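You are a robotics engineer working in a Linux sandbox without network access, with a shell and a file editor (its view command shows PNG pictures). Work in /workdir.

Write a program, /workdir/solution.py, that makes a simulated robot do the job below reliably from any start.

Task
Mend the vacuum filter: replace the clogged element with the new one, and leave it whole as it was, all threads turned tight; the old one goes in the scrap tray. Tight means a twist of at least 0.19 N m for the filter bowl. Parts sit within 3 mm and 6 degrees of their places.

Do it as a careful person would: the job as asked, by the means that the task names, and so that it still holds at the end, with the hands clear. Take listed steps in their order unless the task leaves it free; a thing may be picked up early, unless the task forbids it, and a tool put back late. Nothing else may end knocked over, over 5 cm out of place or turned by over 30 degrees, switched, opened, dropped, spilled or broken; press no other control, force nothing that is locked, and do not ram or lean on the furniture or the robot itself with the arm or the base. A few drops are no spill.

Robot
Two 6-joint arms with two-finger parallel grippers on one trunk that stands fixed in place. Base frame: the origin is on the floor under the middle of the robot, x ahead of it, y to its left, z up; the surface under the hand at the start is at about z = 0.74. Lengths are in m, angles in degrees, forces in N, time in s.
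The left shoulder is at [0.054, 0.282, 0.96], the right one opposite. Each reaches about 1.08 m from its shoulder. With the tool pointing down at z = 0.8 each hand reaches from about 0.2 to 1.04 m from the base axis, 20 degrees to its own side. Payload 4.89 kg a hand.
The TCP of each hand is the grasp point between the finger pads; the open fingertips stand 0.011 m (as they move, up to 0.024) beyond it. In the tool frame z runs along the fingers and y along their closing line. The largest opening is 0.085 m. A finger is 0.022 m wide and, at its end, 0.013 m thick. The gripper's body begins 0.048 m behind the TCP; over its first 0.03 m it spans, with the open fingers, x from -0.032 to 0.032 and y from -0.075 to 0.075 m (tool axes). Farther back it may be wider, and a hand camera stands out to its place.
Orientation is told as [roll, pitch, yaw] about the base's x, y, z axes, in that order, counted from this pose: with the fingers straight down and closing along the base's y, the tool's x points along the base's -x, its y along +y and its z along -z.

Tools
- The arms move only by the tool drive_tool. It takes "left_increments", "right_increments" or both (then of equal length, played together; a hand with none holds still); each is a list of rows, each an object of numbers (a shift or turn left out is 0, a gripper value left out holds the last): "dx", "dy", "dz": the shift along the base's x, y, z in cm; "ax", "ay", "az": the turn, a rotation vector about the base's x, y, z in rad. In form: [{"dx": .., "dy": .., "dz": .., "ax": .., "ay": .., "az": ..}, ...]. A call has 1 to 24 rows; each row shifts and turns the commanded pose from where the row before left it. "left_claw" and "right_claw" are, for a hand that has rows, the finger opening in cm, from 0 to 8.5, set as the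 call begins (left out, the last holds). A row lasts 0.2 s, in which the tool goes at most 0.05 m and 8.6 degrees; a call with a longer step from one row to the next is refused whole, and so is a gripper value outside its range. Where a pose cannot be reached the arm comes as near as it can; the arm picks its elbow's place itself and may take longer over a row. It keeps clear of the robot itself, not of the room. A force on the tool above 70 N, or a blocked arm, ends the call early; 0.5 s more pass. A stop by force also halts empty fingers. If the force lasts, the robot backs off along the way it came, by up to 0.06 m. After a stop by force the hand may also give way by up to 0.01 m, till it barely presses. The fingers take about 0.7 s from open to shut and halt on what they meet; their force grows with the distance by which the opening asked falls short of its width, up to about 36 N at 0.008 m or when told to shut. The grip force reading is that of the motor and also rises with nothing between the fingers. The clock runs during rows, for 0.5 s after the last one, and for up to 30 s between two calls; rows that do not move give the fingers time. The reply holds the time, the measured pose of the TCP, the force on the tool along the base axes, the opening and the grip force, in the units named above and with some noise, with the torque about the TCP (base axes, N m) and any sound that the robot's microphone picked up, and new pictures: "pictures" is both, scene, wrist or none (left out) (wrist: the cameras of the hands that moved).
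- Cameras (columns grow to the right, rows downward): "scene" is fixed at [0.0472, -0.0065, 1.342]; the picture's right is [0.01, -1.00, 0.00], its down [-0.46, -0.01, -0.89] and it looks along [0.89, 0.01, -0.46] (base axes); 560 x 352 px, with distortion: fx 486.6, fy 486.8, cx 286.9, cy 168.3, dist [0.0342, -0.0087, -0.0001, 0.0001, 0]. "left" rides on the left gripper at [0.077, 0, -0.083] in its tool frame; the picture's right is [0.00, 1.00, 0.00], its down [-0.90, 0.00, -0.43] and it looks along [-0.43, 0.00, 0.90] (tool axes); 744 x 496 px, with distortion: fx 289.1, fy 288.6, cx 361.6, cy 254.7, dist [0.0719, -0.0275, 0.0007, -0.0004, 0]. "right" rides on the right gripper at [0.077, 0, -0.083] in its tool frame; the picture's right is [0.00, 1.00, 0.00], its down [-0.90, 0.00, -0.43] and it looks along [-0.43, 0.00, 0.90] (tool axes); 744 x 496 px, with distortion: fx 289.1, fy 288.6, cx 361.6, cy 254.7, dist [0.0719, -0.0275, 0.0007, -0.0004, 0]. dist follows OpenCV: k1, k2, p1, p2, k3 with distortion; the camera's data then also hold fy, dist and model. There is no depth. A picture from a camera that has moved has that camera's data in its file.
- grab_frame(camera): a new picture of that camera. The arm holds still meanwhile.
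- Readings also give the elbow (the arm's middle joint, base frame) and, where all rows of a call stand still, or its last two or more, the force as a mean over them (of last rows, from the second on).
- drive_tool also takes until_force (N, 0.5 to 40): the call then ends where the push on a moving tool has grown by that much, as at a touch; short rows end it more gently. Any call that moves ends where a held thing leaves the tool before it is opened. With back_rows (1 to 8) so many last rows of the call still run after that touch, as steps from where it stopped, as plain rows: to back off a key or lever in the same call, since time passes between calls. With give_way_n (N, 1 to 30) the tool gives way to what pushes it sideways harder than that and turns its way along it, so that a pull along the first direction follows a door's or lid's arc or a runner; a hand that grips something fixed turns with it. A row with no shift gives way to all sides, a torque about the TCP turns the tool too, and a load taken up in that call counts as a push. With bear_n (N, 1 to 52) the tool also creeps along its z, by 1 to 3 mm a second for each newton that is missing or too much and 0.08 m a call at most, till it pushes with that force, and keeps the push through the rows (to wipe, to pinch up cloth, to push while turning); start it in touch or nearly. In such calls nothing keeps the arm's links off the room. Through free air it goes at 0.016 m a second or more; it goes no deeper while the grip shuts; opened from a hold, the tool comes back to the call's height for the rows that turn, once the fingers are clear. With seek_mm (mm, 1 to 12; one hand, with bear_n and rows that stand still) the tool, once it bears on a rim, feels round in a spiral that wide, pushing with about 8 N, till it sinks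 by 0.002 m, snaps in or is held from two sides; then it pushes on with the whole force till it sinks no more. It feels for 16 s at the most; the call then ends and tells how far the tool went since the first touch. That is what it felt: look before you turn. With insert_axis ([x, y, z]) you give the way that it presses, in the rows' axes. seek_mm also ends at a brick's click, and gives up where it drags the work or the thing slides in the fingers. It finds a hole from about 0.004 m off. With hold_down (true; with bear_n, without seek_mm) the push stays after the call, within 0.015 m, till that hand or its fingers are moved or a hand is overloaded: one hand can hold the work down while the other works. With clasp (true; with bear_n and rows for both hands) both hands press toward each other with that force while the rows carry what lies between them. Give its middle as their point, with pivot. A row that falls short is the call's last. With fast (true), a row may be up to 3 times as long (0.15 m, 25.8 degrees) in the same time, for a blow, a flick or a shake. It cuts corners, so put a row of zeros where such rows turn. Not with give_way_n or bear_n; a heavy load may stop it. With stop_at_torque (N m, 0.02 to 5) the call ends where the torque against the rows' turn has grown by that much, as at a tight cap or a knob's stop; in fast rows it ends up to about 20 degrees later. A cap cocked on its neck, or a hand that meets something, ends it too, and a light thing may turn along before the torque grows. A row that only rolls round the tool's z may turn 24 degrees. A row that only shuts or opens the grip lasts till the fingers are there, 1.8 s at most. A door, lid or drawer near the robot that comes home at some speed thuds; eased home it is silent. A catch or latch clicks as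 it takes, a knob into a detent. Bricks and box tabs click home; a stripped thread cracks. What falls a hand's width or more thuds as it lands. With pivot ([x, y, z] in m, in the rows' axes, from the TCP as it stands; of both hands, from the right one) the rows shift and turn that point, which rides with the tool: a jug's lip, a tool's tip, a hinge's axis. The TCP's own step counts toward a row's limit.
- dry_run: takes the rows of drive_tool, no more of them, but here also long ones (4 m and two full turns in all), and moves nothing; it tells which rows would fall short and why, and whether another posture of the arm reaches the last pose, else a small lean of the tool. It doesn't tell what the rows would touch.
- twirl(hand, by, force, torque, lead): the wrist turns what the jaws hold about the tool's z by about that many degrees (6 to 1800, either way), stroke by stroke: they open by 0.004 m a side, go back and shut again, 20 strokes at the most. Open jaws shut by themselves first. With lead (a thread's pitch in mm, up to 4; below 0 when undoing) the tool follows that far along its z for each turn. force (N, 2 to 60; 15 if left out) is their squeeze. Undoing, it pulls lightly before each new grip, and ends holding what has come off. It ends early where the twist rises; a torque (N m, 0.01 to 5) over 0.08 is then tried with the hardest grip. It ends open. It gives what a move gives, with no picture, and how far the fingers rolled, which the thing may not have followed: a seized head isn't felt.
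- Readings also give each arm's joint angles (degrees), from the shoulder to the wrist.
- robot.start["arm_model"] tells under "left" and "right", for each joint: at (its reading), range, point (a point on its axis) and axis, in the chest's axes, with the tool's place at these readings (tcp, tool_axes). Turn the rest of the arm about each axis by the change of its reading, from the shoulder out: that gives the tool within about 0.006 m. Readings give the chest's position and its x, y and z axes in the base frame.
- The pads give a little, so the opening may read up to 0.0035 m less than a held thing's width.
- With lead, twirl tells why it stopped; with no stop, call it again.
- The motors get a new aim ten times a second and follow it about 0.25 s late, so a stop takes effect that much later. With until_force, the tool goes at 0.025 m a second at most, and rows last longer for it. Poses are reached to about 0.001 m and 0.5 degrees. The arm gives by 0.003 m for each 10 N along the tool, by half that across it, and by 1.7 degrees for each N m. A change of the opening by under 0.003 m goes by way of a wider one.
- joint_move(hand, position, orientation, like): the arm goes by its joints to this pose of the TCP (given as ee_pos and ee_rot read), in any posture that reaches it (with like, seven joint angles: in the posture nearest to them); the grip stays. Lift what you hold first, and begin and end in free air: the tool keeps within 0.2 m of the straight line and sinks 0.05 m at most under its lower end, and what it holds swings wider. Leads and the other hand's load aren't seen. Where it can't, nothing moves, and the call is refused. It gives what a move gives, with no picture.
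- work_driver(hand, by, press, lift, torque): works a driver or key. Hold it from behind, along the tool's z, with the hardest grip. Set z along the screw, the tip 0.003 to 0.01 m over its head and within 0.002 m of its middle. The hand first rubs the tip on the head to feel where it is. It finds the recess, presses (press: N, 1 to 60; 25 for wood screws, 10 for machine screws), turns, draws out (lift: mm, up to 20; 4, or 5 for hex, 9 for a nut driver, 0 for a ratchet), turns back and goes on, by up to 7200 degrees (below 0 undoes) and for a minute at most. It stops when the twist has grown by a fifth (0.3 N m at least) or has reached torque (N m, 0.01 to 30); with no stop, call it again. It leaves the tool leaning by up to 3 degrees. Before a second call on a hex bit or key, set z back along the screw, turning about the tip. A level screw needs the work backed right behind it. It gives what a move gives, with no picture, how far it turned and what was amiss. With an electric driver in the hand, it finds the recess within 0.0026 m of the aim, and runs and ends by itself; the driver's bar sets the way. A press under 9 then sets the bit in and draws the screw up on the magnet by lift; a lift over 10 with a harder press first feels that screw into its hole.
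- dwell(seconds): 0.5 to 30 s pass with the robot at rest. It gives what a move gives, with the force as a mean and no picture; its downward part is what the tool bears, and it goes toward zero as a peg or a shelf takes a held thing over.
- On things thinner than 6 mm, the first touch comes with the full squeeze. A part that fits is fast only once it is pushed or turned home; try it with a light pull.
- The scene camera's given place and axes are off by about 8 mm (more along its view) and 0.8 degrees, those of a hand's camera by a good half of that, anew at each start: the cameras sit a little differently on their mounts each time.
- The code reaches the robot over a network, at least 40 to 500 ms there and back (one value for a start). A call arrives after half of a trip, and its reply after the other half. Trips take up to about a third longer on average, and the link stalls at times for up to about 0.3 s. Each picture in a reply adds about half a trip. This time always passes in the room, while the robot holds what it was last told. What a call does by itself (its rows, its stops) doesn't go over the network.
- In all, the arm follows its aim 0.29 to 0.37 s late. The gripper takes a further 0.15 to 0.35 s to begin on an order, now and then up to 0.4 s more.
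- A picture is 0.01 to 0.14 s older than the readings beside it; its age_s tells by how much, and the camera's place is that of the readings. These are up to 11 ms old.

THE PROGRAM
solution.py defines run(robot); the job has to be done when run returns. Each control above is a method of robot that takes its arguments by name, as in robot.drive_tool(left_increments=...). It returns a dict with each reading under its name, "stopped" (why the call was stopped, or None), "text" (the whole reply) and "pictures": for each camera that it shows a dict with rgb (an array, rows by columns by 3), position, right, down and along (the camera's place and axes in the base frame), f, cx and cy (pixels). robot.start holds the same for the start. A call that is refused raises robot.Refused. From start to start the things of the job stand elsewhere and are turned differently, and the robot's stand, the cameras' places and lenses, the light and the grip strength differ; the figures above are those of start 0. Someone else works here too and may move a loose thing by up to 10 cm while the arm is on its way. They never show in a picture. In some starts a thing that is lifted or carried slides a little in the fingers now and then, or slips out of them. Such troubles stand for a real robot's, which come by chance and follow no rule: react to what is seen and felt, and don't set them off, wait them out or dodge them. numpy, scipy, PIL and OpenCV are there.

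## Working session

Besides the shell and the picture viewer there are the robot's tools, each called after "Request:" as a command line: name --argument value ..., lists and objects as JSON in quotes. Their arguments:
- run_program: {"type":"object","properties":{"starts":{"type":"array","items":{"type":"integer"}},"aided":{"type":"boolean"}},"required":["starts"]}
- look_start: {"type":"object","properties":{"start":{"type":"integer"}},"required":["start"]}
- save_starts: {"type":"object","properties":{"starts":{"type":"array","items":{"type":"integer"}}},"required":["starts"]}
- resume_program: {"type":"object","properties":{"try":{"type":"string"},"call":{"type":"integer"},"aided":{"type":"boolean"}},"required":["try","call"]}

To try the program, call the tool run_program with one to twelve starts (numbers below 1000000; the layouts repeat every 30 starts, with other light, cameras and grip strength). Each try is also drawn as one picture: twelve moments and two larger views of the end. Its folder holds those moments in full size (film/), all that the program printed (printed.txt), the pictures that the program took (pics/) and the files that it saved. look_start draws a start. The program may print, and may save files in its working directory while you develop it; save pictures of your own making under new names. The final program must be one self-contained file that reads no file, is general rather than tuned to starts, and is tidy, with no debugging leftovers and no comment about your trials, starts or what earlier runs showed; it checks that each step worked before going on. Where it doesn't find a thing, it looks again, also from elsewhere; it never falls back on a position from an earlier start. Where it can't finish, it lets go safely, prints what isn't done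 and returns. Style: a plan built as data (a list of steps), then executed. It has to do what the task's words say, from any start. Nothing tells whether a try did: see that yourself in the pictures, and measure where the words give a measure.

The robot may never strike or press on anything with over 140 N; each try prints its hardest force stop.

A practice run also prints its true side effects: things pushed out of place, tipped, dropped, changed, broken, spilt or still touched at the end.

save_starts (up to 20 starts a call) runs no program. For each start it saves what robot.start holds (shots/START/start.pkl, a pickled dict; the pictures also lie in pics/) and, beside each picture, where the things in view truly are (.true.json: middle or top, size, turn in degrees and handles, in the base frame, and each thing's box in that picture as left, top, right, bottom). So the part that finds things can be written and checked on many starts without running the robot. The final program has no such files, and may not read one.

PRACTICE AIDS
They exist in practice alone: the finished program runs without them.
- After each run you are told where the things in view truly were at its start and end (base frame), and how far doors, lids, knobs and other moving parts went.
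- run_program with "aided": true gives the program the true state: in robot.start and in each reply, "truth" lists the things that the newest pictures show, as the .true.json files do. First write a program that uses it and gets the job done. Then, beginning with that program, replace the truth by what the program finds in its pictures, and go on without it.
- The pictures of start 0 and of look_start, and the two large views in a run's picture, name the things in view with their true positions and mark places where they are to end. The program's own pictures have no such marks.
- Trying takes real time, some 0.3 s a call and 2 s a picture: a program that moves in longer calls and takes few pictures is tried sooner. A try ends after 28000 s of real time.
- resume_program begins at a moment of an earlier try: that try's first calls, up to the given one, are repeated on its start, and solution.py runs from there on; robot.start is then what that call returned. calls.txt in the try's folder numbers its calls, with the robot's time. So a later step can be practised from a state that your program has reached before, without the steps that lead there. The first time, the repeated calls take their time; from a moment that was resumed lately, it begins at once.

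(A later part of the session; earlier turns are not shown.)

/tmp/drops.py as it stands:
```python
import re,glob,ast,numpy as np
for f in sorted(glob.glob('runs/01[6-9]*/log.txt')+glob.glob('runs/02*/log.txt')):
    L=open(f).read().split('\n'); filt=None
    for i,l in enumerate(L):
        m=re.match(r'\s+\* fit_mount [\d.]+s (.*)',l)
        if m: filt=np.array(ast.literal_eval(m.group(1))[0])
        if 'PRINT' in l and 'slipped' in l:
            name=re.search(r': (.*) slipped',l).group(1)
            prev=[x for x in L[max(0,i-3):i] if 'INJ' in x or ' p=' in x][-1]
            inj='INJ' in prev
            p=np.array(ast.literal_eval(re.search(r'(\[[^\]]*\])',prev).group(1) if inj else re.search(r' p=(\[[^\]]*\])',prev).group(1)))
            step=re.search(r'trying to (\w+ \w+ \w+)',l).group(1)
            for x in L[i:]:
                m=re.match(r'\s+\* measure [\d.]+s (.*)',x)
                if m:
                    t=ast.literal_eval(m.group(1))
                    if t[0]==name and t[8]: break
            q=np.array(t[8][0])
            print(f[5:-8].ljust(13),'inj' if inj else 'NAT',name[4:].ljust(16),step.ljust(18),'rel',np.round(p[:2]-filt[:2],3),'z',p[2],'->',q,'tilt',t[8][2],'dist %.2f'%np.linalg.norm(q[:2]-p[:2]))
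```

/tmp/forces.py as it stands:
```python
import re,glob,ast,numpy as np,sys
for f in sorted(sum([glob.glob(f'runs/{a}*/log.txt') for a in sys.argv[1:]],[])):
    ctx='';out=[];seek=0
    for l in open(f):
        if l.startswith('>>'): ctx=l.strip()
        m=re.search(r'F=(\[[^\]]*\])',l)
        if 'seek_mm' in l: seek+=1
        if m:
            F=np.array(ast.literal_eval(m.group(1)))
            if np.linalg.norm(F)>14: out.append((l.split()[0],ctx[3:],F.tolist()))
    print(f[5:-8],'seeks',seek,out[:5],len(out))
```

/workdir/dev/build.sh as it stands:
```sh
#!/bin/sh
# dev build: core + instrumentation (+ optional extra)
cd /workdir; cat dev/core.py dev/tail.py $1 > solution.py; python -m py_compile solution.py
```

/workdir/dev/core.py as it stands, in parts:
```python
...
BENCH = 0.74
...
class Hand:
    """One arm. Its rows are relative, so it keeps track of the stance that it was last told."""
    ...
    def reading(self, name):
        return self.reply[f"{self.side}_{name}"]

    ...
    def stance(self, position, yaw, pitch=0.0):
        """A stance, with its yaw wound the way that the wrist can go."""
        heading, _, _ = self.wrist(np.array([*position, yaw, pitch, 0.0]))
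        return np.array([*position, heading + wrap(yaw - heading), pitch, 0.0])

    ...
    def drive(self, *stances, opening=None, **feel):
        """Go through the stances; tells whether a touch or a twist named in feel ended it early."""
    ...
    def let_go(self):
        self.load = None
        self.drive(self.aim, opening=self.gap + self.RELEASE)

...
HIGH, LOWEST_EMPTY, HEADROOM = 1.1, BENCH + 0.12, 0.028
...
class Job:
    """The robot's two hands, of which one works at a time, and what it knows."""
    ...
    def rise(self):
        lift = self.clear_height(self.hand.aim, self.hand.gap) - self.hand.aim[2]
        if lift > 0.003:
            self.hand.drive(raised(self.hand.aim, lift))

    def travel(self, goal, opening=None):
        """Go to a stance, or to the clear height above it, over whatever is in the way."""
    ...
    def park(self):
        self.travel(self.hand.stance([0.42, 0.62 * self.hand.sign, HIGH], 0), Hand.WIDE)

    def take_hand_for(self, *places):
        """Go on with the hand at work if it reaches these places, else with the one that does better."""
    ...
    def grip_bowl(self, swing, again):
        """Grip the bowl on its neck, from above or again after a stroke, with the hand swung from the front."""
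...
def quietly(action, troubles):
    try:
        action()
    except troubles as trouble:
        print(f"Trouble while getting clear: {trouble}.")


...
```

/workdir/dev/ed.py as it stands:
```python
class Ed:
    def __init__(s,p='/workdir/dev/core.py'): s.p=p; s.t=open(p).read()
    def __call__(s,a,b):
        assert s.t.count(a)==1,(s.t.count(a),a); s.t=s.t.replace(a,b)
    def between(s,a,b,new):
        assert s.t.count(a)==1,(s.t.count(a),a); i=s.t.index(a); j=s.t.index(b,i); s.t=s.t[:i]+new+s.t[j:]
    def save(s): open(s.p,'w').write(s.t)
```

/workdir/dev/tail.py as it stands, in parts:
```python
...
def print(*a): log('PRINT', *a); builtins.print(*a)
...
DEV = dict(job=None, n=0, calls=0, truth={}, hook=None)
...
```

```bash
cd /workdir; dev/py /tmp/drops.py | grep "^023"; dev/py /tmp/forces.py 023; f(){ grep -vE "VIEW|has_colour|find_site|likely_poses|^  [0-9]+ [rl] |TOUCH|is_at" runs/$1/log.txt | cut -c1-200; }; f 023_start136 | grep -A3 "put tray"; f 023_start136 | grep "measure.*clogged"; f 023_start120 | grep -B8 -A5 "no longer"; f 023_start109 | head -70 | grep -v choose
```

```text
023_start104  inj bowl             unscrew the bowl   rel [ 0.07  -0.127] z 0.8101 -> [ 0.451 -0.128  0.775] tilt 0 dist 0.00
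023_start105  inj clogged element  put the clogged    rel [-0.024  0.237] z 0.815 -> [0.413 0.189 0.77 ] tilt 0 dist 0.00
023_start106  inj bowl             unscrew the bowl   rel [ 0.06  -0.062] z 0.8427 -> [ 0.838 -0.155  0.768] tilt 92 dist 0.03
023_start107  inj bowl             put the bowl       rel [ 0.008 -0.077] z 0.8943 -> [ 0.458 -0.19   0.768] tilt 92 dist 0.18
023_start108  inj clogged element  put the clogged    rel [-0.015  0.186] z 0.8433 -> [0.42  0.134 0.766] tilt 0 dist 0.05
023_start109  inj bowl             unscrew the bowl   rel [ 0.006 -0.076] z 0.8693 -> [ 0.458 -0.267  0.768] tilt 92 dist 0.20
023_start109  NAT bowl             put the bowl       rel [-0.004 -0.105] z 0.8467 -> [ 0.187 -0.11   0.74 ] tilt 109 dist 0.19
023_start120  inj bowl             unscrew the bowl   rel [-0.086 -0.094] z 0.8375 -> [ 0.658 -0.147  0.768] tilt 92 dist 0.02
023_start122  inj bowl             put the bowl       rel [ 0.008 -0.089] z 0.8652 -> [ 0.488 -0.071  0.768] tilt 92 dist 0.08
023_start123  inj bowl             put the bowl       rel [-0.042 -0.075] z 0.8836 -> [ 0.713 -0.156  0.775] tilt 0 dist 0.02
023_start124  inj bowl             unscrew the bowl   rel [-0.003 -0.12 ] z 0.8473 -> [ 0.384 -0.16   0.768] tilt 92 dist 0.04
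023_start133  inj bowl             put the bowl       rel [ 0.013 -0.115] z 0.8438 -> [ 0.399 -0.097  0.775] tilt 0 dist 0.03
023_start136  inj new element      seat the new       rel [0.095 0.004] z 0.8268 -> [ 0.894 -0.058  0.766] tilt 0 dist 0.03
023_start104 seeks 0 [] 0
023_start105 seeks 0 [] 0
023_start106 seeks 0 [] 0
023_start107 seeks 1 [] 0
023_start108 seeks 1 [] 0
023_start109 seeks 0 [] 0
023_start120 seeks 0 [] 0
023_start122 seeks 0 [] 0
023_start123 seeks 1 [] 0
023_start124 seeks 1 [] 0
023_start133 seeks 0 [] 0
023_start136 seeks 0 [] 0
>> put tray
   * choose 0.7s (99, [0.903, 0.131, 0.786, -45.042, 0.0], 0.049, 'awk', np.float64(0.0))
==== CHECK put the clogged element in the scrap tray
   * choose 0.2s (28, [0.903, 0.131, 0.866, -0.042, 0.0], 0.085, 'awk', np.float64(0.0))
   * measure 2.2s ('the clogged element', [0.7687, -0.0601, 0.808], [0.0, 0.0, 1.0], 'tilt', 0, 'fit', 0.8, 'TRUE', ([0.767, -0.06, 0.808], 'tilt', 0, 'yaw', -135.0))
   * measure 2.0s ('the clogged element', [0.9037, 0.1307, 0.77], [0.0, 0.0, 1.0], 'tilt', 0, 'fit', 0.71, 'TRUE', ([0.903, 0.131, 0.77], 'tilt', 0, 'yaw', -125.0))
   * measure 3.2s ('the clogged element', [0.8848, 0.1443, 0.759], [0.65, 0.76, 0.0], 'tilt', 90, 'fit', -0.2, 'TRUE', ([0.961, 0.148, 0.77], 'tilt', 0, 'yaw', -126.0))
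   * measure 3.3s ('the clogged element', [0.894, -0.0571, 0.766], [0.0, 0.0, 1.0], 'tilt', 0, 'fit', 0.69, 'TRUE', ([0.961, 0.148, 0.77], 'tilt', 0, 'yaw', -126.0))
   * measure 1.5s ('the clogged element', [0.9634, 0.1481, 0.77], [0.0, 0.0, 1.0], 'tilt', 0, 'fit', 0.6, 'TRUE', ([0.961, 0.148, 0.77], 'tilt', 0, 'yaw', -126.0))
   * measure 1.1s ('the clogged element', [0.9609, 0.149, 0.77], [0.0, 0.0, 1.0], 'tilt', 0, 'fit', 0.66, 'TRUE', ([0.961, 0.148, 0.77], 'tilt', 0, 'yaw', -126.0))
==== CHECK seat the new element
   * choose 0.3s (28, [0.767, -0.06, 0.904, 0.032, 0.0], 0.085, 'awk', np.float64(0.0))
   * measure 3.0s ('the new element', [0.7672, -0.0602, 0.808], [0.0, 0.0, 1.0], 'tilt', 0, 'fit', 0.69, 'TRUE', ([0.767, -0.061, 0.808], 'tilt', 0, 'yaw', 85.0))
==== CHECK put the bowl back on its neck
   * choose 0.7s (28, [0.68, -0.219, 0.88, -89.968, 0.0], 0.085, 'awk', np.float64(0.0))
   * measure 2.6s ('the bowl', [0.6805, -0.2199, 0.775], [0.0, 0.0, 1.0], 'tilt', 0, 'fit', 0.7, 'TRUE', ([0.68, -0.22, 0.775], 'tilt', 0, 'yaw', 94.0))
>> pick the bowl
   * choose 0.8s (130, [0.681, -0.22, 0.782, -44.968, 0.0], 0.079, 'awk', np.float64(0.0))
PRINT Trouble while trying to put the bowl back on its neck: the bowl is no longer seen where it was.
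>> make_safe
==== CHECK unscrew the bowl and stand it aside
   * choose 0.3s (28, [0.681, -0.22, 0.88, -89.968, 0.0], 0.085, 'awk', np.float64(0.0))
   * measure 2.7s ('the bowl', [0.6643, -0.2445, 0.7685], [-0.15, 0.99, 0.0], 'tilt', 90, 'fit', -0.08, 'TRUE', ([0.649, -0.306, 0.775], 'tilt', 0, 'yaw', 93.0))
   * choose 0.9s (28, [0.681, -0.22, 1.04, 0.032, 0.0], 0.085, 'awk', np.float64(0.0))
==== CHECK find the filter, the tray and the leaflet
>> calibrate
   * fit_mount 3.7s ([0.385, -0.0005, -0.2954], [-2.1, -0.2, -8.5, 2.6, -2.8, 2.1], ([0.385, 0.0, 0.808], 'tilt', 0, 'yaw', -90.0))
==== CHECK find the filter, the tray and the leaflet
==== CHECK unscrew the bowl and stand it aside
   * measure 5.7s ('the bowl', [0.3851, 0.0005, 0.817], [0.0, 0.0, 1.0], 'tilt', 0, 'fit', 0.59, 'TRUE', ([0.385, 0.0, 0.817], 'tilt', 0, 'yaw', -90.0))
>> unscrew
   * take_up 0.0s ([0.0, 0.0, 0.007], [0.0, 0.0, -1.0])
>> put aside
INJECTED SLIP the bowl row 5 of 17 [0.3907, -0.0762, 0.8693]
PRINT Trouble while trying to unscrew the bowl and stand it aside: the bowl slipped out of the fingers.
>> make_safe
==== CHECK unscrew the bowl and stand it aside
   * measure 5.3s ('the bowl', [0.4579, -0.2661, 0.7685], [-0.29, 0.96, 0.0], 'tilt', 90, 'fit', 0.66, 'TRUE', ([0.458, -0.267, 0.768], 'tilt', 92, 'yaw', -164.0))
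>> pick the bowl
   * take_up 0.0s ([-0.0002, 0.0, -0.0002], [-1.0, -0.0, 0.0])
>> put aside
==== CHECK unscrew the bowl and stand it aside
   * measure 2.0s ('the bowl', [0.401, -0.1562, 0.7685], [1.0, -0.03, 0.0], 'tilt', 90, 'fit', 0.65, 'TRUE', ([0.4, -0.156, 0.768], 'tilt', 92, 'yaw', 89.0))
>> pick the bowl
   * take_up 0.0s ([-0.0066, 0.0, 0.003], [0.91, 0.0, -0.41])
>> put aside
==== CHECK unscrew the bowl and stand it aside
   * measure 2.3s ('the bowl', [0.3793, -0.1595, 0.775], [0.0, 0.0, 1.0], 'tilt', 0, 'fit', 0.74, 'TRUE', ([0.379, -0.159, 0.775], 'tilt', 0, 'yaw', -58.0))
==== CHECK put the clogged element in the scrap tray
   * measure 4.8s ('the clogged element', [0.3855, 0.0006, 0.808], [0.0, 0.0, 1.0], 'tilt', 0, 'fit', 0.82, 'TRUE', ([0.385, 0.0, 0.808], 'tilt', 0, 'yaw', -90.0))
>> pick the clogged element
   * take_up 0.0s ([0.0, 0.0, 0.0149], [0.0, 0.0, -1.0])
>> put tray
==== CHECK put the clogged element in the scrap tray
   * measure 1.9s ('the clogged element', [0.3651, 0.2347, 0.77], [0.0, 0.0, 1.0], 'tilt', 0, 'fit', 0.74, 'TRUE', ([0.365, 0.236, 0.77], 'tilt', 0, 'yaw', -90.0))
==== CHECK seat the new element
   * measure 2.2s ('the new element', [0.3847, -0.257, 0.766], [0.0, 0.0, 1.0], 'tilt', 0, 'fit', 0.82, 'TRUE', ([0.384, -0.258, 0.766], 'tilt', 0, 'yaw', -16.0))
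>> pick the new element
   * take_up 0.0s ([0.0001, -0.0, 0.0148], [0.0, 0.0, -1.0])
>> put seat
==== CHECK seat the new element
   * measure 3.4s ('the new element', [0.3839, -0.0004, 0.808], [0.0, 0.0, 1.0], 'tilt', 0, 'fit', 0.76, 'TRUE', ([0.385, 0.0, 0.808], 'tilt', 0, 'yaw', -15.0))
==== CHECK put the bowl back on its neck
   * measure 2.1s ('the bowl', [0.3794, -0.1594, 0.775], [0.0, 0.0, 1.0], 'tilt', 0, 'fit', 0.73, 'TRUE', ([0.379, -0.159, 0.775], 'tilt', 0, 'yaw', -58.0))
>> pick the bowl
   * take_up 0.0s ([0.0, -0.0, 0.0066], [0.0, 0.0, -1.0])
>> put seat
      TEXT ['stopped in row 8 (right hand): the held thing left the tool; the commanded pose is now the measured one']
PRINT Trouble while trying to put the bowl back on its neck: the bowl slipped out of the fingers.
>> make_safe
==== CHECK unscrew the bowl and stand it aside
```

```bash
cd /workdir/dev; ./py - <<'EOF'
from ed import Ed
e=Ed()
e('''    def park(self):
        self.travel(self.hand.stance([0.42, 0.62 * self.hand.sign, HIGH], 0), Hand.WIDE)
''','''    def park(self, aside=0.62):
        self.travel(self.hand.stance([0.42, aside * self.hand.sign, HIGH], 0), Hand.WIDE)

    def withdraw(self):
        """Bring both hands to rest, open and high over the bench, the one at work first."""
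        for self.hand in sorted(self.hands, key=lambda hand: hand is not self.hand):
            self.park(0.36)
''')
e('Job.is_clear, Job.park, (), 0)','Job.is_clear, Job.withdraw, (), 0)')
e('quietly(job.park, troubles)','quietly(job.withdraw, troubles)')
e.save()
EOF
cd ..; sh dev/build.sh; grep -n "def is_clear" -A2 dev/core.py
```

```text
903:    def is_clear(self):
904-        return all(hand.position[2] > HIGH - 0.02 and hand.gap > 0.08 for hand in self.hands)
905-
```

```bash
cd /workdir/dev; ./py - <<'EOF'
from ed import Ed
e=Ed()
e.between('    def park(self, aside=0.62):','    def take_hand_for','''    def park(self, aside=OUT_OF_THE_WAY):
        self.travel(self.hand.stance([0.42, aside * self.hand.sign, HIGH], 0), Hand.WIDE)

    def withdraw(self, aside=AT_REST):
        """Park both hands, the one at work first."""
        for hand in sorted(self.hands, key=lambda hand: hand is not self.hand):
            self.hand = hand
            self.park(aside)

''')
e('''        for self.hand in self.hands[::-1]:
            self.park()
''','''        self.withdraw(OUT_OF_THE_WAY)
        self.hand = self.hands[0]
''')
e('HIGH, LOWEST_EMPTY, HEADROOM = 1.1, BENCH + 0.12, 0.028\n','HIGH, LOWEST_EMPTY, HEADROOM = 1.1, BENCH + 0.12, 0.028\nAT_REST, OUT_OF_THE_WAY = 0.36, 0.62\n')
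e.save()
EOF
cd ..; sh dev/build.sh
```

```text
(no output)
```

Request:
run_program --starts '[1020,2011,3002,4023,5014,6005,7026,8017,9008,10029,11020,12011]' --aided true

```text
start 1020: the program ran to its end; ended at 488 s after 264 calls; force stops 0; side effects: none; picture: runs/024_start1020/film.png
truly, at the start (base frame, m): new element middle [0.878, -0.087, 0.766], turned 84.0 degrees; filter bowl middle [0.767, -0.06, 0.817], turned -135.0 degrees; clogged element middle [0.767, -0.06, 0.808], turned -135.0 degrees; scrap top [0.919, 0.12, 0.744], turned -135.0 degrees; wet pulp pot middle [0.548, -0.322, 0.756], turned -148.0 degrees; white sensor block middle [0.703, -0.449, 0.749], turned -33.0 degrees
truly, at the end (base frame, m): new element middle [0.767, -0.061, 0.808], turned 85.0 degrees; filter bowl middle [0.767, -0.06, 0.817], turned -41.0 degrees; clogged element middle [0.908, 0.132, 0.77], turned -135.0 degrees; scrap top [0.919, 0.12, 0.744], turned -135.0 degrees; wet pulp pot middle [0.548, -0.322, 0.756], turned -148.0 degrees
Done: the new element is in, the old one in the tray, the bowl tight at 0.31 N m.

start 2011: the program ran to its end; ended at 475 s after 256 calls; force stops 0; side effects: none; picture: runs/024_start2011/film.png
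truly, at the start (base frame, m): new element middle [0.335, -0.189, 0.766], turned -168.0 degrees; filter bowl middle [0.385, 0.0, 0.817], turned -90.0 degrees; clogged element middle [0.385, 0.0, 0.808], turned -90.0 degrees; scrap top [0.365, 0.235, 0.744], turned -90.0 degrees; wet pulp pot middle [0.415, -0.34, 0.756], turned -103.0 degrees; white sensor block middle [0.615, -0.32, 0.749], turned 12.0 degrees; filter leaflet middle [0.575, 0.006, 0.873], turned -80.0 degrees; scrap tray middle [0.365, 0.235, 0.757], turned -90.0 degrees
truly, at the end (base frame, m): new element middle [0.385, 0.0, 0.808], turned -167.0 degrees; filter bowl middle [0.385, 0.0, 0.817], turned 4.0 degrees; clogged element middle [0.364, 0.237, 0.77], turned -90.0 degrees; scrap top [0.365, 0.235, 0.744], turned -90.0 degrees; wet pulp pot middle [0.415, -0.34, 0.756], turned -103.0 degrees; scrap tray middle [0.365, 0.235, 0.757], turned -90.0 degrees; white sensor block middle [0.615, -0.32, 0.749], turned 12.0 degrees
Done: the new element is in, the old one in the tray, the bowl tight at 0.32 N m.

start 3002: the program ran to its end; ended at 525 s after 255 calls; force stops 0; side effects: none; picture: runs/024_start3002/film.png
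truly, at the start (base frame, m): new element middle [0.6, -0.012, 0.766], turned 106.0 degrees; filter bowl middle [0.485, 0.1, 0.817], turned -90.0 degrees; clogged element middle [0.485, 0.1, 0.808], turned -90.0 degrees; scrap top [0.465, 0.335, 0.744], turned -90.0 degrees; scrap tray middle [0.465, 0.335, 0.757], turned -90.0 degrees; wet pulp pot middle [0.515, -0.24, 0.756], turned -103.0 degrees; filter leaflet middle [0.762, 0.065, 0.873], turned -91.0 degrees; white sensor block middle [0.715, -0.22, 0.749], turned 12.0 degrees
truly, at the end (base frame, m): new element middle [0.485, 0.1, 0.808], turned 105.0 degrees; filter bowl middle [0.485, 0.1, 0.817], turned 7.0 degrees; clogged element middle [0.469, 0.336, 0.77], turned -90.0 degrees; scrap top [0.465, 0.335, 0.744], turned -90.0 degrees; scrap tray middle [0.465, 0.335, 0.757], turned -90.0 degrees; wet pulp pot middle [0.515, -0.24, 0.756], turned -103.0 degrees
Done: the new element is in, the old one in the tray, the bowl tight at 0.32 N m.

start 4023: the program ran to its end; ended at 547 s after 269 calls; force stops 0; side effects: none; picture: runs/024_start4023/film.png
truly, at the start (base frame, m): new element middle [0.638, -0.107, 0.766], turned 88.0 degrees; filter bowl middle [0.767, -0.06, 0.817], turned -135.0 degrees; clogged element middle [0.767, -0.06, 0.808], turned -135.0 degrees; scrap top [0.919, 0.12, 0.744], turned -135.0 degrees; white sensor block middle [0.704, -0.449, 0.749], turned -33.0 degrees; wet pulp pot middle [0.548, -0.322, 0.756], turned -148.0 degrees; filter leaflet middle [0.925, -0.158, 0.873], turned -130.0 degrees; paint brush middle [0.767, -0.654, 0.748], turned -155.0 degrees
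truly, at the end (base frame, m): new element middle [0.767, -0.06, 0.808], turned 89.0 degrees; filter bowl middle [0.767, -0.06, 0.817], turned -39.0 degrees; clogged element middle [0.909, 0.137, 0.77], turned -135.0 degrees; scrap top [0.919, 0.12, 0.744], turned -135.0 degrees; wet pulp pot middle [0.548, -0.322, 0.756], turned -148.0 degrees
Done: the new element is in, the old one in the tray, the bowl tight at 0.31 N m.

start 5014: the program ran to its end; ended at 459 s after 242 calls; force stops 0; side effects: none; picture: runs/024_start5014/film.png
truly, at the start (base frame, m): new element middle [0.285, -0.22, 0.766], turned 157.0 degrees; filter bowl middle [0.385, 0.0, 0.817], turned -90.0 degrees; clogged element middle [0.385, 0.0, 0.808], turned -90.0 degrees; scrap top [0.365, 0.235, 0.744], turned -90.0 degrees; white sensor block middle [0.615, -0.32, 0.749], turned 12.0 degrees; filter leaflet middle [0.567, -0.023, 0.873], turned -95.0 degrees; scrap tray middle [0.365, 0.235, 0.757], turned -90.0 degrees; paint brush middle [0.805, -0.42, 0.748], turned -110.0 degrees; wet pulp pot middle [0.415, -0.34, 0.756], turned -103.0 degrees
truly, at the end (base frame, m): new element middle [0.385, 0.0, 0.808], turned 157.0 degrees; filter bowl middle [0.385, 0.0, 0.817], turned -172.0 degrees; clogged element middle [0.368, 0.234, 0.77], turned -83.0 degrees; scrap top [0.365, 0.235, 0.744], turned -90.0 degrees; wet pulp pot middle [0.415, -0.34, 0.756], turned -103.0 degrees; scrap tray middle [0.365, 0.235, 0.757], turned -90.0 degrees; white sensor block middle [0.615, -0.32, 0.749], turned 12.0 degrees
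Done: the new element is in, the old one in the tray, the bowl tight at 0.32 N m.

start 6005: the program ran to its end; ended at 555 s after 247 calls; force stops 0; side effects: none; picture: runs/024_start6005/film.png
truly, at the start (base frame, m): new element middle [0.512, -0.146, 0.766], turned 146.0 degrees; filter bowl middle [0.385, -0.1, 0.817], turned -90.0 degrees; clogged element middle [0.385, -0.1, 0.808], turned -90.0 degrees; scrap top [0.365, 0.135, 0.744], turned -90.0 degrees; white sensor block middle [0.615, -0.42, 0.749], turned 12.0 degrees; wet pulp pot middle [0.415, -0.44, 0.756], turned -103.0 degrees; scrap tray middle [0.365, 0.135, 0.757], turned -90.0 degrees; filter leaflet middle [0.701, -0.101, 0.873], turned -97.0 degrees; paint brush middle [0.805, -0.52, 0.748], turned -110.0 degrees
truly, at the end (base frame, m): new element middle [0.385, -0.1, 0.808], turned 138.0 degrees; filter bowl middle [0.385, -0.1, 0.817], turned -165.0 degrees; clogged element middle [0.364, 0.14, 0.77], turned -83.0 degrees; scrap top [0.365, 0.135, 0.744], turned -90.0 degrees; wet pulp pot middle [0.415, -0.44, 0.756], turned -103.0 degrees; white sensor block middle [0.615, -0.42, 0.749], turned 12.0 degrees; scrap tray middle [0.365, 0.135, 0.757], turned -90.0 degrees
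Done: the new element is in, the old one in the tray, the bowl tight at 0.31 N m.

start 7026: the program ran to its end; ended at 527 s after 263 calls; force stops 0; side effects: none; picture: runs/024_start7026/film.png
truly, at the start (base frame, m): new element middle [0.397, 0.014, 0.766], turned -93.0 degrees; filter bowl middle [0.435, -0.1, 0.817], turned -90.0 degrees; clogged element middle [0.435, -0.1, 0.808], turned -90.0 degrees; scrap top [0.415, 0.135, 0.744], turned -90.0 degrees; white sensor block middle [0.665, -0.42, 0.749], turned 12.0 degrees; wet pulp pot middle [0.465, -0.44, 0.756], turned -103.0 degrees; scrap tray middle [0.415, 0.135, 0.757], turned -90.0 degrees; filter leaflet middle [0.681, -0.014, 0.873], turned -101.0 degrees; paint brush middle [0.855, -0.52, 0.748], turned -110.0 degrees
truly, at the end (base frame, m): new element middle [0.435, -0.1, 0.808], turned -34.0 degrees; filter bowl middle [0.435, -0.1, 0.817], turned -4.0 degrees; clogged element middle [0.417, 0.139, 0.77], turned -90.0 degrees; scrap top [0.415, 0.135, 0.744], turned -90.0 degrees; wet pulp pot middle [0.465, -0.44, 0.756], turned -103.0 degrees; scrap tray middle [0.415, 0.135, 0.757], turned -90.0 degrees; white sensor block middle [0.665, -0.42, 0.749], turned 12.0 degrees
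Done: the new element is in, the old one in the tray, the bowl tight at 0.34 N m.

start 8017: the program ran to its end; ended at 512 s after 246 calls; force stops 0; side effects: none; picture: runs/024_start8017/film.png
truly, at the start (base frame, m): new element middle [0.439, -0.216, 0.766], turned -74.0 degrees; filter bowl middle [0.435, 0.0, 0.817], turned -90.0 degrees; clogged element middle [0.435, 0.0, 0.808], turned -90.0 degrees; scrap top [0.415, 0.235, 0.744], turned -90.0 degrees; filter leaflet middle [0.639, 0.008, 0.873], turned -88.0 degrees; wet pulp pot middle [0.465, -0.34, 0.756], turned -103.0 degrees; white sensor block middle [0.665, -0.32, 0.749], turned 12.0 degrees; scrap tray middle [0.415, 0.235, 0.757], turned -90.0 degrees
truly, at the end (base frame, m): new element middle [0.435, 0.0, 0.808], turned -90.0 degrees; filter bowl middle [0.435, 0.0, 0.817], turned 6.0 degrees; clogged element middle [0.414, 0.238, 0.77], turned -90.0 degrees; scrap top [0.415, 0.235, 0.744], turned -90.0 degrees; wet pulp pot middle [0.465, -0.34, 0.756], turned -103.0 degrees; scrap tray middle [0.415, 0.235, 0.757], turned -90.0 degrees; white sensor block middle [0.665, -0.32, 0.749], turned 12.0 degrees
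Done: the new element is in, the old one in the tray, the bowl tight at 0.32 N m.

start 9008: the program ran to its end; ended at 590 s after 293 calls; force stops 0; side effects: none; picture: runs/024_start9008/film.png
truly, at the start (base frame, m): new element middle [0.447, -0.124, 0.766], turned 70.0 degrees; filter bowl middle [0.485, 0.0, 0.817], turned -90.0 degrees; clogged element middle [0.485, 0.0, 0.808], turned -90.0 degrees; scrap top [0.465, 0.235, 0.744], turned -90.0 degrees; wet pulp pot middle [0.515, -0.34, 0.756], turned -103.0 degrees; scrap tray middle [0.465, 0.235, 0.757], turned -90.0 degrees; white sensor block middle [0.715, -0.32, 0.749], turned 12.0 degrees; filter leaflet middle [0.788, 0.012, 0.873], turned -97.0 degrees
truly, at the end (base frame, m): new element middle [0.485, 0.0, 0.808], turned 59.0 degrees; filter bowl middle [0.485, 0.0, 0.817], turned -168.0 degrees; clogged element middle [0.465, 0.235, 0.77], turned -98.0 degrees; scrap top [0.465, 0.235, 0.744], turned -90.0 degrees; wet pulp pot middle [0.515, -0.34, 0.756], turned -103.0 degrees; scrap tray middle [0.465, 0.235, 0.757], turned -90.0 degrees
Trouble while trying to seat the new element: the fingers closed to 0.000 m, which is not on the new element.
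Done: the new element is in, the old one in the tray, the bowl tight at 0.31 N m.

start 10029: the program ran to its end; ended at 457 s after 249 calls; force stops 0; side effects: none; picture: runs/024_start10029/film.png
truly, at the start (base frame, m): new element middle [0.324, -0.184, 0.766], turned -127.0 degrees; filter bowl middle [0.435, -0.05, 0.817], turned -90.0 degrees; clogged element middle [0.435, -0.05, 0.808], turned -90.0 degrees; scrap top [0.415, 0.185, 0.744], turned -90.0 degrees; filter leaflet middle [0.66, 0.022, 0.873], turned -104.0 degrees; white sensor block middle [0.665, -0.37, 0.749], turned 12.0 degrees; scrap tray middle [0.415, 0.185, 0.757], turned -90.0 degrees; wet pulp pot middle [0.465, -0.39, 0.756], turned -103.0 degrees
truly, at the end (base frame, m): new element middle [0.435, -0.05, 0.808], turned -128.0 degrees; filter bowl middle [0.435, -0.05, 0.817], turned -174.0 degrees; clogged element middle [0.416, 0.189, 0.77], turned -90.0 degrees; scrap top [0.415, 0.185, 0.744], turned -90.0 degrees; wet pulp pot middle [0.465, -0.39, 0.756], turned -103.0 degrees; scrap tray middle [0.415, 0.185, 0.757], turned -90.0 degrees; white sensor block middle [0.665, -0.37, 0.749], turned 12.0 degrees
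Done: the new element is in, the old one in the tray, the bowl tight at 0.31 N m.

start 11020: the program ran to its end; ended at 485 s after 253 calls; force stops 0; side effects: none; picture: runs/024_start11020/film.png
truly, at the start (base frame, m): new element middle [0.475, -0.199, 0.766], turned -93.0 degrees; filter bowl middle [0.435, -0.05, 0.817], turned -90.0 degrees; clogged element middle [0.435, -0.05, 0.808], turned -90.0 degrees; scrap top [0.415, 0.185, 0.744], turned -90.0 degrees; white sensor block middle [0.665, -0.37, 0.749], turned 12.0 degrees; filter leaflet middle [0.719, 0.061, 0.873], turned -83.0 degrees; wet pulp pot middle [0.465, -0.39, 0.756], turned -103.0 degrees; scrap tray middle [0.415, 0.185, 0.757], turned -90.0 degrees; paint brush middle [0.855, -0.47, 0.748], turned -110.0 degrees
truly, at the end (base frame, m): new element middle [0.435, -0.05, 0.808], turned -93.0 degrees; filter bowl middle [0.435, -0.05, 0.817], turned 6.0 degrees; clogged element middle [0.415, 0.187, 0.77], turned -90.0 degrees; scrap top [0.415, 0.185, 0.744], turned -90.0 degrees; wet pulp pot middle [0.465, -0.39, 0.756], turned -103.0 degrees; scrap tray middle [0.415, 0.185, 0.757], turned -90.0 degrees; white sensor block middle [0.665, -0.37, 0.749], turned 12.0 degrees
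Done: the new element is in, the old one in the tray, the bowl tight at 0.32 N m.

start 12011: the program ran to its end; ended at 618 s after 361 calls; force stops 0; side effects: none; picture: runs/024_start12011/film.png
truly, at the start (base frame, m): new element middle [0.462, -0.257, 0.766], turned -109.0 degrees; filter bowl middle [0.485, -0.1, 0.817], turned -90.0 degrees; clogged element middle [0.485, -0.1, 0.808], turned -90.0 degrees; scrap top [0.465, 0.135, 0.744], turned -90.0 degrees; filter leaflet middle [0.701, -0.042, 0.873], turned -82.0 degrees; scrap tray middle [0.465, 0.135, 0.757], turned -90.0 degrees; wet pulp pot middle [0.515, -0.44, 0.756], turned -103.0 degrees
truly, at the end (base frame, m): new element middle [0.485, -0.1, 0.808], turned -106.0 degrees; filter bowl middle [0.485, -0.1, 0.817], turned 12.0 degrees; clogged element middle [0.467, 0.139, 0.77], turned -90.0 degrees; scrap top [0.465, 0.135, 0.744], turned -90.0 degrees; wet pulp pot middle [0.515, -0.44, 0.756], turned -103.0 degrees; scrap tray middle [0.465, 0.135, 0.757], turned -90.0 degrees
Trouble while trying to put the bowl back on its neck: the bowl slipped out of the fingers.
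Done: the new element is in, the old one in the tray, the bowl tight at 0.32 N m.
```

```bash
cd /workdir; cat > dev/brk.py <<'EOF'

# ---- dev: measure the break-away twist before and after the job
def breakaway(job, tag):
    job.take_hand_for(job.scene.seat)
    job.grip_bowl(-90, again=False); h = job.hand; m = []
    for i in range(14):
        h.drive(h.aim + [0, 0, 0, 1.5, 0, 0]); m.append(h.reading('moment')[2])
    builtins.print(tag, m)
    h.let_go(); job.rise()
_unscrew = Job.unscrew
def unscrew(s):
    if not DEV.get('first'): DEV['first'] = True; breakaway(s, 'before')
    return _unscrew(s)
Job.unscrew = unscrew
_run2 = run
def run(robot):
    _run2(robot); breakaway(DEV['job'], 'after')
EOF
sh dev/build.sh dev/brk.py
```

```text
(no output)
```

Request:
run_program --starts '[13002,14013,15004,16005,17016,18007,19008,20009]' --aided true

```text
start 13002: the program ran to its end; ended at 567 s after 320 calls; force stops 0; side effects: none; picture: runs/025_start13002/film.png
truly, at the start (base frame, m): new element middle [0.418, -0.318, 0.766], turned 177.0 degrees; filter bowl middle [0.385, -0.05, 0.817], turned -90.0 degrees; clogged element middle [0.385, -0.05, 0.808], turned -90.0 degrees; scrap top [0.365, 0.185, 0.744], turned -90.0 degrees; white sensor block middle [0.615, -0.37, 0.749], turned 12.0 degrees; filter leaflet middle [0.574, 0.015, 0.873], turned -95.0 degrees; wet pulp pot middle [0.415, -0.39, 0.756], turned -103.0 degrees; scrap tray middle [0.365, 0.185, 0.757], turned -90.0 degrees; paint brush middle [0.805, -0.47, 0.748], turned -110.0 degrees
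truly, at the end (base frame, m): new element middle [0.385, -0.05, 0.808], turned 177.0 degrees; filter bowl middle [0.385, -0.05, 0.817], turned -135.0 degrees; clogged element middle [0.368, 0.186, 0.77], turned -90.0 degrees; scrap top [0.365, 0.185, 0.744], turned -90.0 degrees; filter leaflet middle [0.574, 0.015, 0.873], turned -95.0 degrees; scrap tray middle [0.365, 0.185, 0.757], turned -90.0 degrees; wet pulp pot middle [0.415, -0.39, 0.756], turned -103.0 degrees; white sensor block middle [0.615, -0.37, 0.749], turned 12.0 degrees
before [-0.29, -0.35, -0.37, -0.33, -0.33, -0.3, -0.26, -0.27, -0.24, -0.25, -0.26, -0.17, -0.19, -0.13]
Done: the new element is in, the old one in the tray, the bowl tight at 0.32 N m.
after [-0.32, -0.31, -0.3, -0.24, -0.16, -0.2, -0.17, -0.14, -0.1, -0.12, -0.11, -0.06, -0.05, -0.04]

start 14013: the program ran to its end; ended at 728 s after 362 calls; force stops 0; side effects: none; picture: runs/025_start14013/film.png
truly, at the start (base frame, m): new element middle [0.638, -0.107, 0.766], turned 88.0 degrees; filter bowl middle [0.767, -0.06, 0.817], turned -135.0 degrees; clogged element middle [0.767, -0.06, 0.808], turned -135.0 degrees; scrap top [0.919, 0.12, 0.744], turned -135.0 degrees; wet pulp pot middle [0.548, -0.322, 0.756], turned -148.0 degrees; white sensor block middle [0.703, -0.449, 0.749], turned -33.0 degrees; filter leaflet middle [0.925, -0.158, 0.873], turned -130.0 degrees
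truly, at the end (base frame, m): new element middle [0.767, -0.06, 0.808], turned 90.0 degrees; filter bowl middle [0.767, -0.06, 0.817], turned -178.0 degrees; clogged element middle [0.905, 0.127, 0.77], turned -135.0 degrees; scrap top [0.919, 0.12, 0.744], turned -135.0 degrees; filter leaflet middle [0.925, -0.158, 0.873], turned -130.0 degrees; scrap tray middle [0.919, 0.12, 0.757], turned -135.0 degrees; wet pulp pot middle [0.548, -0.322, 0.756], turned -148.0 degrees; white sensor block middle [0.703, -0.449, 0.749], turned -33.0 degrees
before [-0.35, -0.33, -0.34, -0.33, -0.32, -0.34, -0.29, -0.3, -0.24, -0.22, -0.19, -0.2, -0.17, -0.13]
Trouble while trying to seat the new element: the fingers closed to 0.000 m, which is not on the new element.
Done: the new element is in, the old one in the tray, the bowl tight at 0.31 N m.
after [-0.31, -0.31, -0.34, -0.27, -0.25, -0.25, -0.2, -0.21, -0.19, -0.16, -0.16, -0.13, -0.09, -0.09]

start 15004: the program ran to its end; ended at 505 s after 313 calls; force stops 0; side effects: none; picture: runs/025_start15004/film.png
truly, at the start (base frame, m): new element middle [0.285, -0.22, 0.766], turned 157.0 degrees; filter bowl middle [0.385, 0.0, 0.817], turned -90.0 degrees; clogged element middle [0.385, 0.0, 0.808], turned -90.0 degrees; scrap top [0.365, 0.235, 0.744], turned -90.0 degrees; filter leaflet middle [0.567, -0.023, 0.873], turned -95.0 degrees; white sensor block middle [0.615, -0.32, 0.749], turned 12.0 degrees; wet pulp pot middle [0.415, -0.34, 0.756], turned -103.0 degrees; scrap tray middle [0.365, 0.235, 0.757], turned -90.0 degrees
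truly, at the end (base frame, m): new element middle [0.385, 0.0, 0.808], turned 166.0 degrees; filter bowl middle [0.385, 0.0, 0.817], turned -139.0 degrees; clogged element middle [0.367, 0.238, 0.77], turned -90.0 degrees; scrap top [0.365, 0.235, 0.744], turned -90.0 degrees; filter leaflet middle [0.567, -0.023, 0.873], turned -95.0 degrees; scrap tray middle [0.365, 0.235, 0.757], turned -90.0 degrees; wet pulp pot middle [0.415, -0.34, 0.756], turned -103.0 degrees; white sensor block middle [0.615, -0.32, 0.749], turned 12.0 degrees
before [-0.34, -0.33, -0.38, -0.36, -0.33, -0.33, -0.25, -0.3, -0.24, -0.21, -0.22, -0.21, -0.17, -0.18]
Done: the new element is in, the old one in the tray, the bowl tight at 0.31 N m.
after [-0.32, -0.3, -0.29, -0.24, -0.26, -0.25, -0.22, -0.19, -0.14, -0.15, -0.09, -0.12, -0.11, -0.07]

start 16005: the program ran to its end; ended at 649 s after 360 calls; force stops 0; side effects: none; picture: runs/025_start16005/film.png
truly, at the start (base frame, m): new element middle [0.524, -0.162, 0.766], turned -156.0 degrees; filter bowl middle [0.435, -0.05, 0.817], turned -90.0 degrees; clogged element middle [0.435, -0.05, 0.808], turned -90.0 degrees; scrap top [0.415, 0.185, 0.744], turned -90.0 degrees; white sensor block middle [0.665, -0.37, 0.749], turned 12.0 degrees; wet pulp pot middle [0.465, -0.39, 0.756], turned -103.0 degrees; filter leaflet middle [0.709, -0.039, 0.873], turned -89.0 degrees; scrap tray middle [0.415, 0.185, 0.757], turned -90.0 degrees
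truly, at the end (base frame, m): new element middle [0.435, -0.05, 0.808], turned -157.0 degrees; filter bowl middle [0.435, -0.05, 0.817], turned -137.0 degrees; clogged element middle [0.385, 0.164, 0.77], turned -90.0 degrees; scrap top [0.415, 0.186, 0.744], turned -90.0 degrees; filter leaflet middle [0.709, -0.039, 0.873], turned -89.0 degrees; scrap tray middle [0.415, 0.186, 0.757], turned -90.0 degrees; wet pulp pot middle [0.465, -0.39, 0.756], turned -103.0 degrees; white sensor block middle [0.665, -0.37, 0.749], turned 12.0 degrees
before [-0.34, -0.32, -0.33, -0.31, -0.35, -0.29, -0.29, -0.27, -0.2, -0.22, -0.18, -0.17, -0.17, -0.17]
Done: the new element is in, the old one in the tray, the bowl tight at 0.33 N m.
after [-0.34, -0.3, -0.29, -0.28, -0.25, -0.24, -0.18, -0.16, -0.19, -0.16, -0.13, -0.13, -0.06, -0.07]

start 17016: the program ran to its end; ended at 579 s after 313 calls; force stops 0; side effects: none; picture: runs/025_start17016/film.png
truly, at the start (base frame, m): new element middle [0.397, 0.014, 0.766], turned -93.0 degrees; filter bowl middle [0.435, -0.1, 0.817], turned -90.0 degrees; clogged element middle [0.435, -0.1, 0.808], turned -90.0 degrees; scrap top [0.415, 0.135, 0.744], turned -90.0 degrees; scrap tray middle [0.415, 0.135, 0.757], turned -90.0 degrees; filter leaflet middle [0.681, -0.014, 0.873], turned -101.0 degrees; wet pulp pot middle [0.465, -0.44, 0.756], turned -103.0 degrees; white sensor block middle [0.665, -0.42, 0.749], turned 12.0 degrees
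truly, at the end (base frame, m): new element middle [0.435, -0.1, 0.808], turned -167.0 degrees; filter bowl middle [0.435, -0.1, 0.817], turned -131.0 degrees; clogged element middle [0.413, 0.136, 0.77], turned -90.0 degrees; scrap top [0.415, 0.135, 0.744], turned -90.0 degrees; filter leaflet middle [0.681, -0.014, 0.873], turned -101.0 degrees; scrap tray middle [0.415, 0.135, 0.757], turned -90.0 degrees; wet pulp pot middle [0.465, -0.44, 0.756], turned -103.0 degrees; white sensor block middle [0.665, -0.42, 0.749], turned 12.0 degrees
before [-0.32, -0.36, -0.32, -0.35, -0.33, -0.28, -0.28, -0.3, -0.25, -0.23, -0.21, -0.16, -0.15, -0.16]
Done: the new element is in, the old one in the tray, the bowl tight at 0.32 N m.
after [-0.29, -0.29, -0.3, -0.28, -0.2, -0.21, -0.17, -0.13, -0.11, -0.11, -0.07, -0.05, -0.04, -0.08]

start 18007: the program ran to its end; ended at 574 s after 317 calls; force stops 0; side effects: none; picture: runs/025_start18007/film.png
truly, at the start (base frame, m): new element middle [0.439, -0.216, 0.766], turned -74.0 degrees; filter bowl middle [0.435, 0.0, 0.817], turned -90.0 degrees; clogged element middle [0.435, 0.0, 0.808], turned -90.0 degrees; scrap top [0.415, 0.235, 0.744], turned -90.0 degrees; white sensor block middle [0.665, -0.32, 0.749], turned 12.0 degrees; wet pulp pot middle [0.465, -0.34, 0.756], turned -103.0 degrees; scrap tray middle [0.415, 0.235, 0.757], turned -90.0 degrees; filter leaflet middle [0.639, 0.009, 0.873], turned -88.0 degrees; paint brush middle [0.855, -0.42, 0.748], turned -110.0 degrees
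truly, at the end (base frame, m): new element middle [0.435, 0.0, 0.808], turned -89.0 degrees; filter bowl middle [0.435, 0.0, 0.817], turned -132.0 degrees; clogged element middle [0.417, 0.236, 0.77], turned -90.0 degrees; scrap top [0.415, 0.236, 0.744], turned -90.0 degrees; filter leaflet middle [0.639, 0.009, 0.873], turned -88.0 degrees; scrap tray middle [0.415, 0.236, 0.757], turned -90.0 degrees; wet pulp pot middle [0.465, -0.34, 0.756], turned -103.0 degrees; white sensor block middle [0.665, -0.32, 0.749], turned 12.0 degrees
before [-0.36, -0.38, -0.36, -0.33, -0.34, -0.32, -0.27, -0.27, -0.19, -0.2, -0.2, -0.2, -0.15, -0.15]
Done: the new element is in, the old one in the tray, the bowl tight at 0.33 N m.
after [-0.33, -0.33, -0.28, -0.26, -0.24, -0.21, -0.21, -0.17, -0.14, -0.13, -0.08, -0.12, -0.06, -0.09]

start 19008: the program ran to its end; ended at 651 s after 318 calls; force stops 0; side effects: none; picture: runs/025_start19008/film.png
truly, at the start (base frame, m): new element middle [0.514, -0.029, 0.766], turned -130.0 degrees; filter bowl middle [0.435, 0.0, 0.817], turned -90.0 degrees; clogged element middle [0.435, 0.0, 0.808], turned -90.0 degrees; scrap top [0.415, 0.235, 0.744], turned -90.0 degrees; filter leaflet middle [0.691, -0.014, 0.873], turned -96.0 degrees; white sensor block middle [0.665, -0.32, 0.749], turned 12.0 degrees; wet pulp pot middle [0.465, -0.34, 0.756], turned -103.0 degrees; scrap tray middle [0.415, 0.235, 0.757], turned -90.0 degrees; paint brush middle [0.855, -0.42, 0.748], turned -110.0 degrees
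truly, at the end (base frame, m): new element middle [0.435, 0.0, 0.808], turned -131.0 degrees; filter bowl middle [0.435, 0.0, 0.817], turned -132.0 degrees; clogged element middle [0.413, 0.236, 0.77], turned -90.0 degrees; scrap top [0.415, 0.235, 0.744], turned -90.0 degrees; filter leaflet middle [0.691, -0.014, 0.873], turned -96.0 degrees; scrap tray middle [0.415, 0.235, 0.757], turned -90.0 degrees; wet pulp pot middle [0.465, -0.34, 0.756], turned -103.0 degrees; white sensor block middle [0.665, -0.32, 0.749], turned 12.0 degrees
before [-0.34, -0.37, -0.33, -0.38, -0.32, -0.34, -0.3, -0.27, -0.29, -0.24, -0.26, -0.17, -0.15, -0.17]
Done: the new element is in, the old one in the tray, the bowl tight at 0.32 N m.
after [-0.29, -0.31, -0.28, -0.25, -0.22, -0.21, -0.22, -0.16, -0.15, -0.15, -0.13, -0.09, -0.14, -0.04]

start 20009: the program ran to its end; ended at 626 s after 343 calls; force stops 0; side effects: none; picture: runs/025_start20009/film.png
truly, at the start (base frame, m): new element middle [0.337, -0.275, 0.766], turned -77.0 degrees; filter bowl middle [0.385, -0.05, 0.817], turned -90.0 degrees; clogged element middle [0.385, -0.05, 0.808], turned -90.0 degrees; scrap top [0.365, 0.185, 0.744], turned -90.0 degrees; filter leaflet middle [0.658, -0.022, 0.873], turned -107.0 degrees; white sensor block middle [0.615, -0.37, 0.749], turned 12.0 degrees; paint brush middle [0.805, -0.47, 0.748], turned -110.0 degrees; scrap tray middle [0.365, 0.185, 0.757], turned -90.0 degrees; wet pulp pot middle [0.415, -0.39, 0.756], turned -103.0 degrees
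truly, at the end (base frame, m): new element middle [0.385, -0.05, 0.808], turned -78.0 degrees; filter bowl middle [0.385, -0.05, 0.817], turned -130.0 degrees; clogged element middle [0.368, 0.191, 0.77], turned -90.0 degrees; scrap top [0.365, 0.185, 0.744], turned -90.0 degrees; filter leaflet middle [0.658, -0.022, 0.873], turned -107.0 degrees; scrap tray middle [0.365, 0.185, 0.757], turned -90.0 degrees; wet pulp pot middle [0.415, -0.39, 0.756], turned -103.0 degrees; white sensor block middle [0.615, -0.37, 0.749], turned 12.0 degrees
before [-0.32, -0.33, -0.35, -0.33, -0.35, -0.33, -0.34, -0.26, -0.27, -0.21, -0.21, -0.19, -0.15, -0.15]
Trouble while trying to seat the new element: a finger met something on the way down to the new element.
Done: the new element is in, the old one in the tray, the bowl tight at 0.31 N m.
after [-0.31, -0.25, -0.27, -0.23, -0.21, -0.22, -0.18, -0.14, -0.14, -0.12, -0.07, -0.07, -0.07, -0.06]
```

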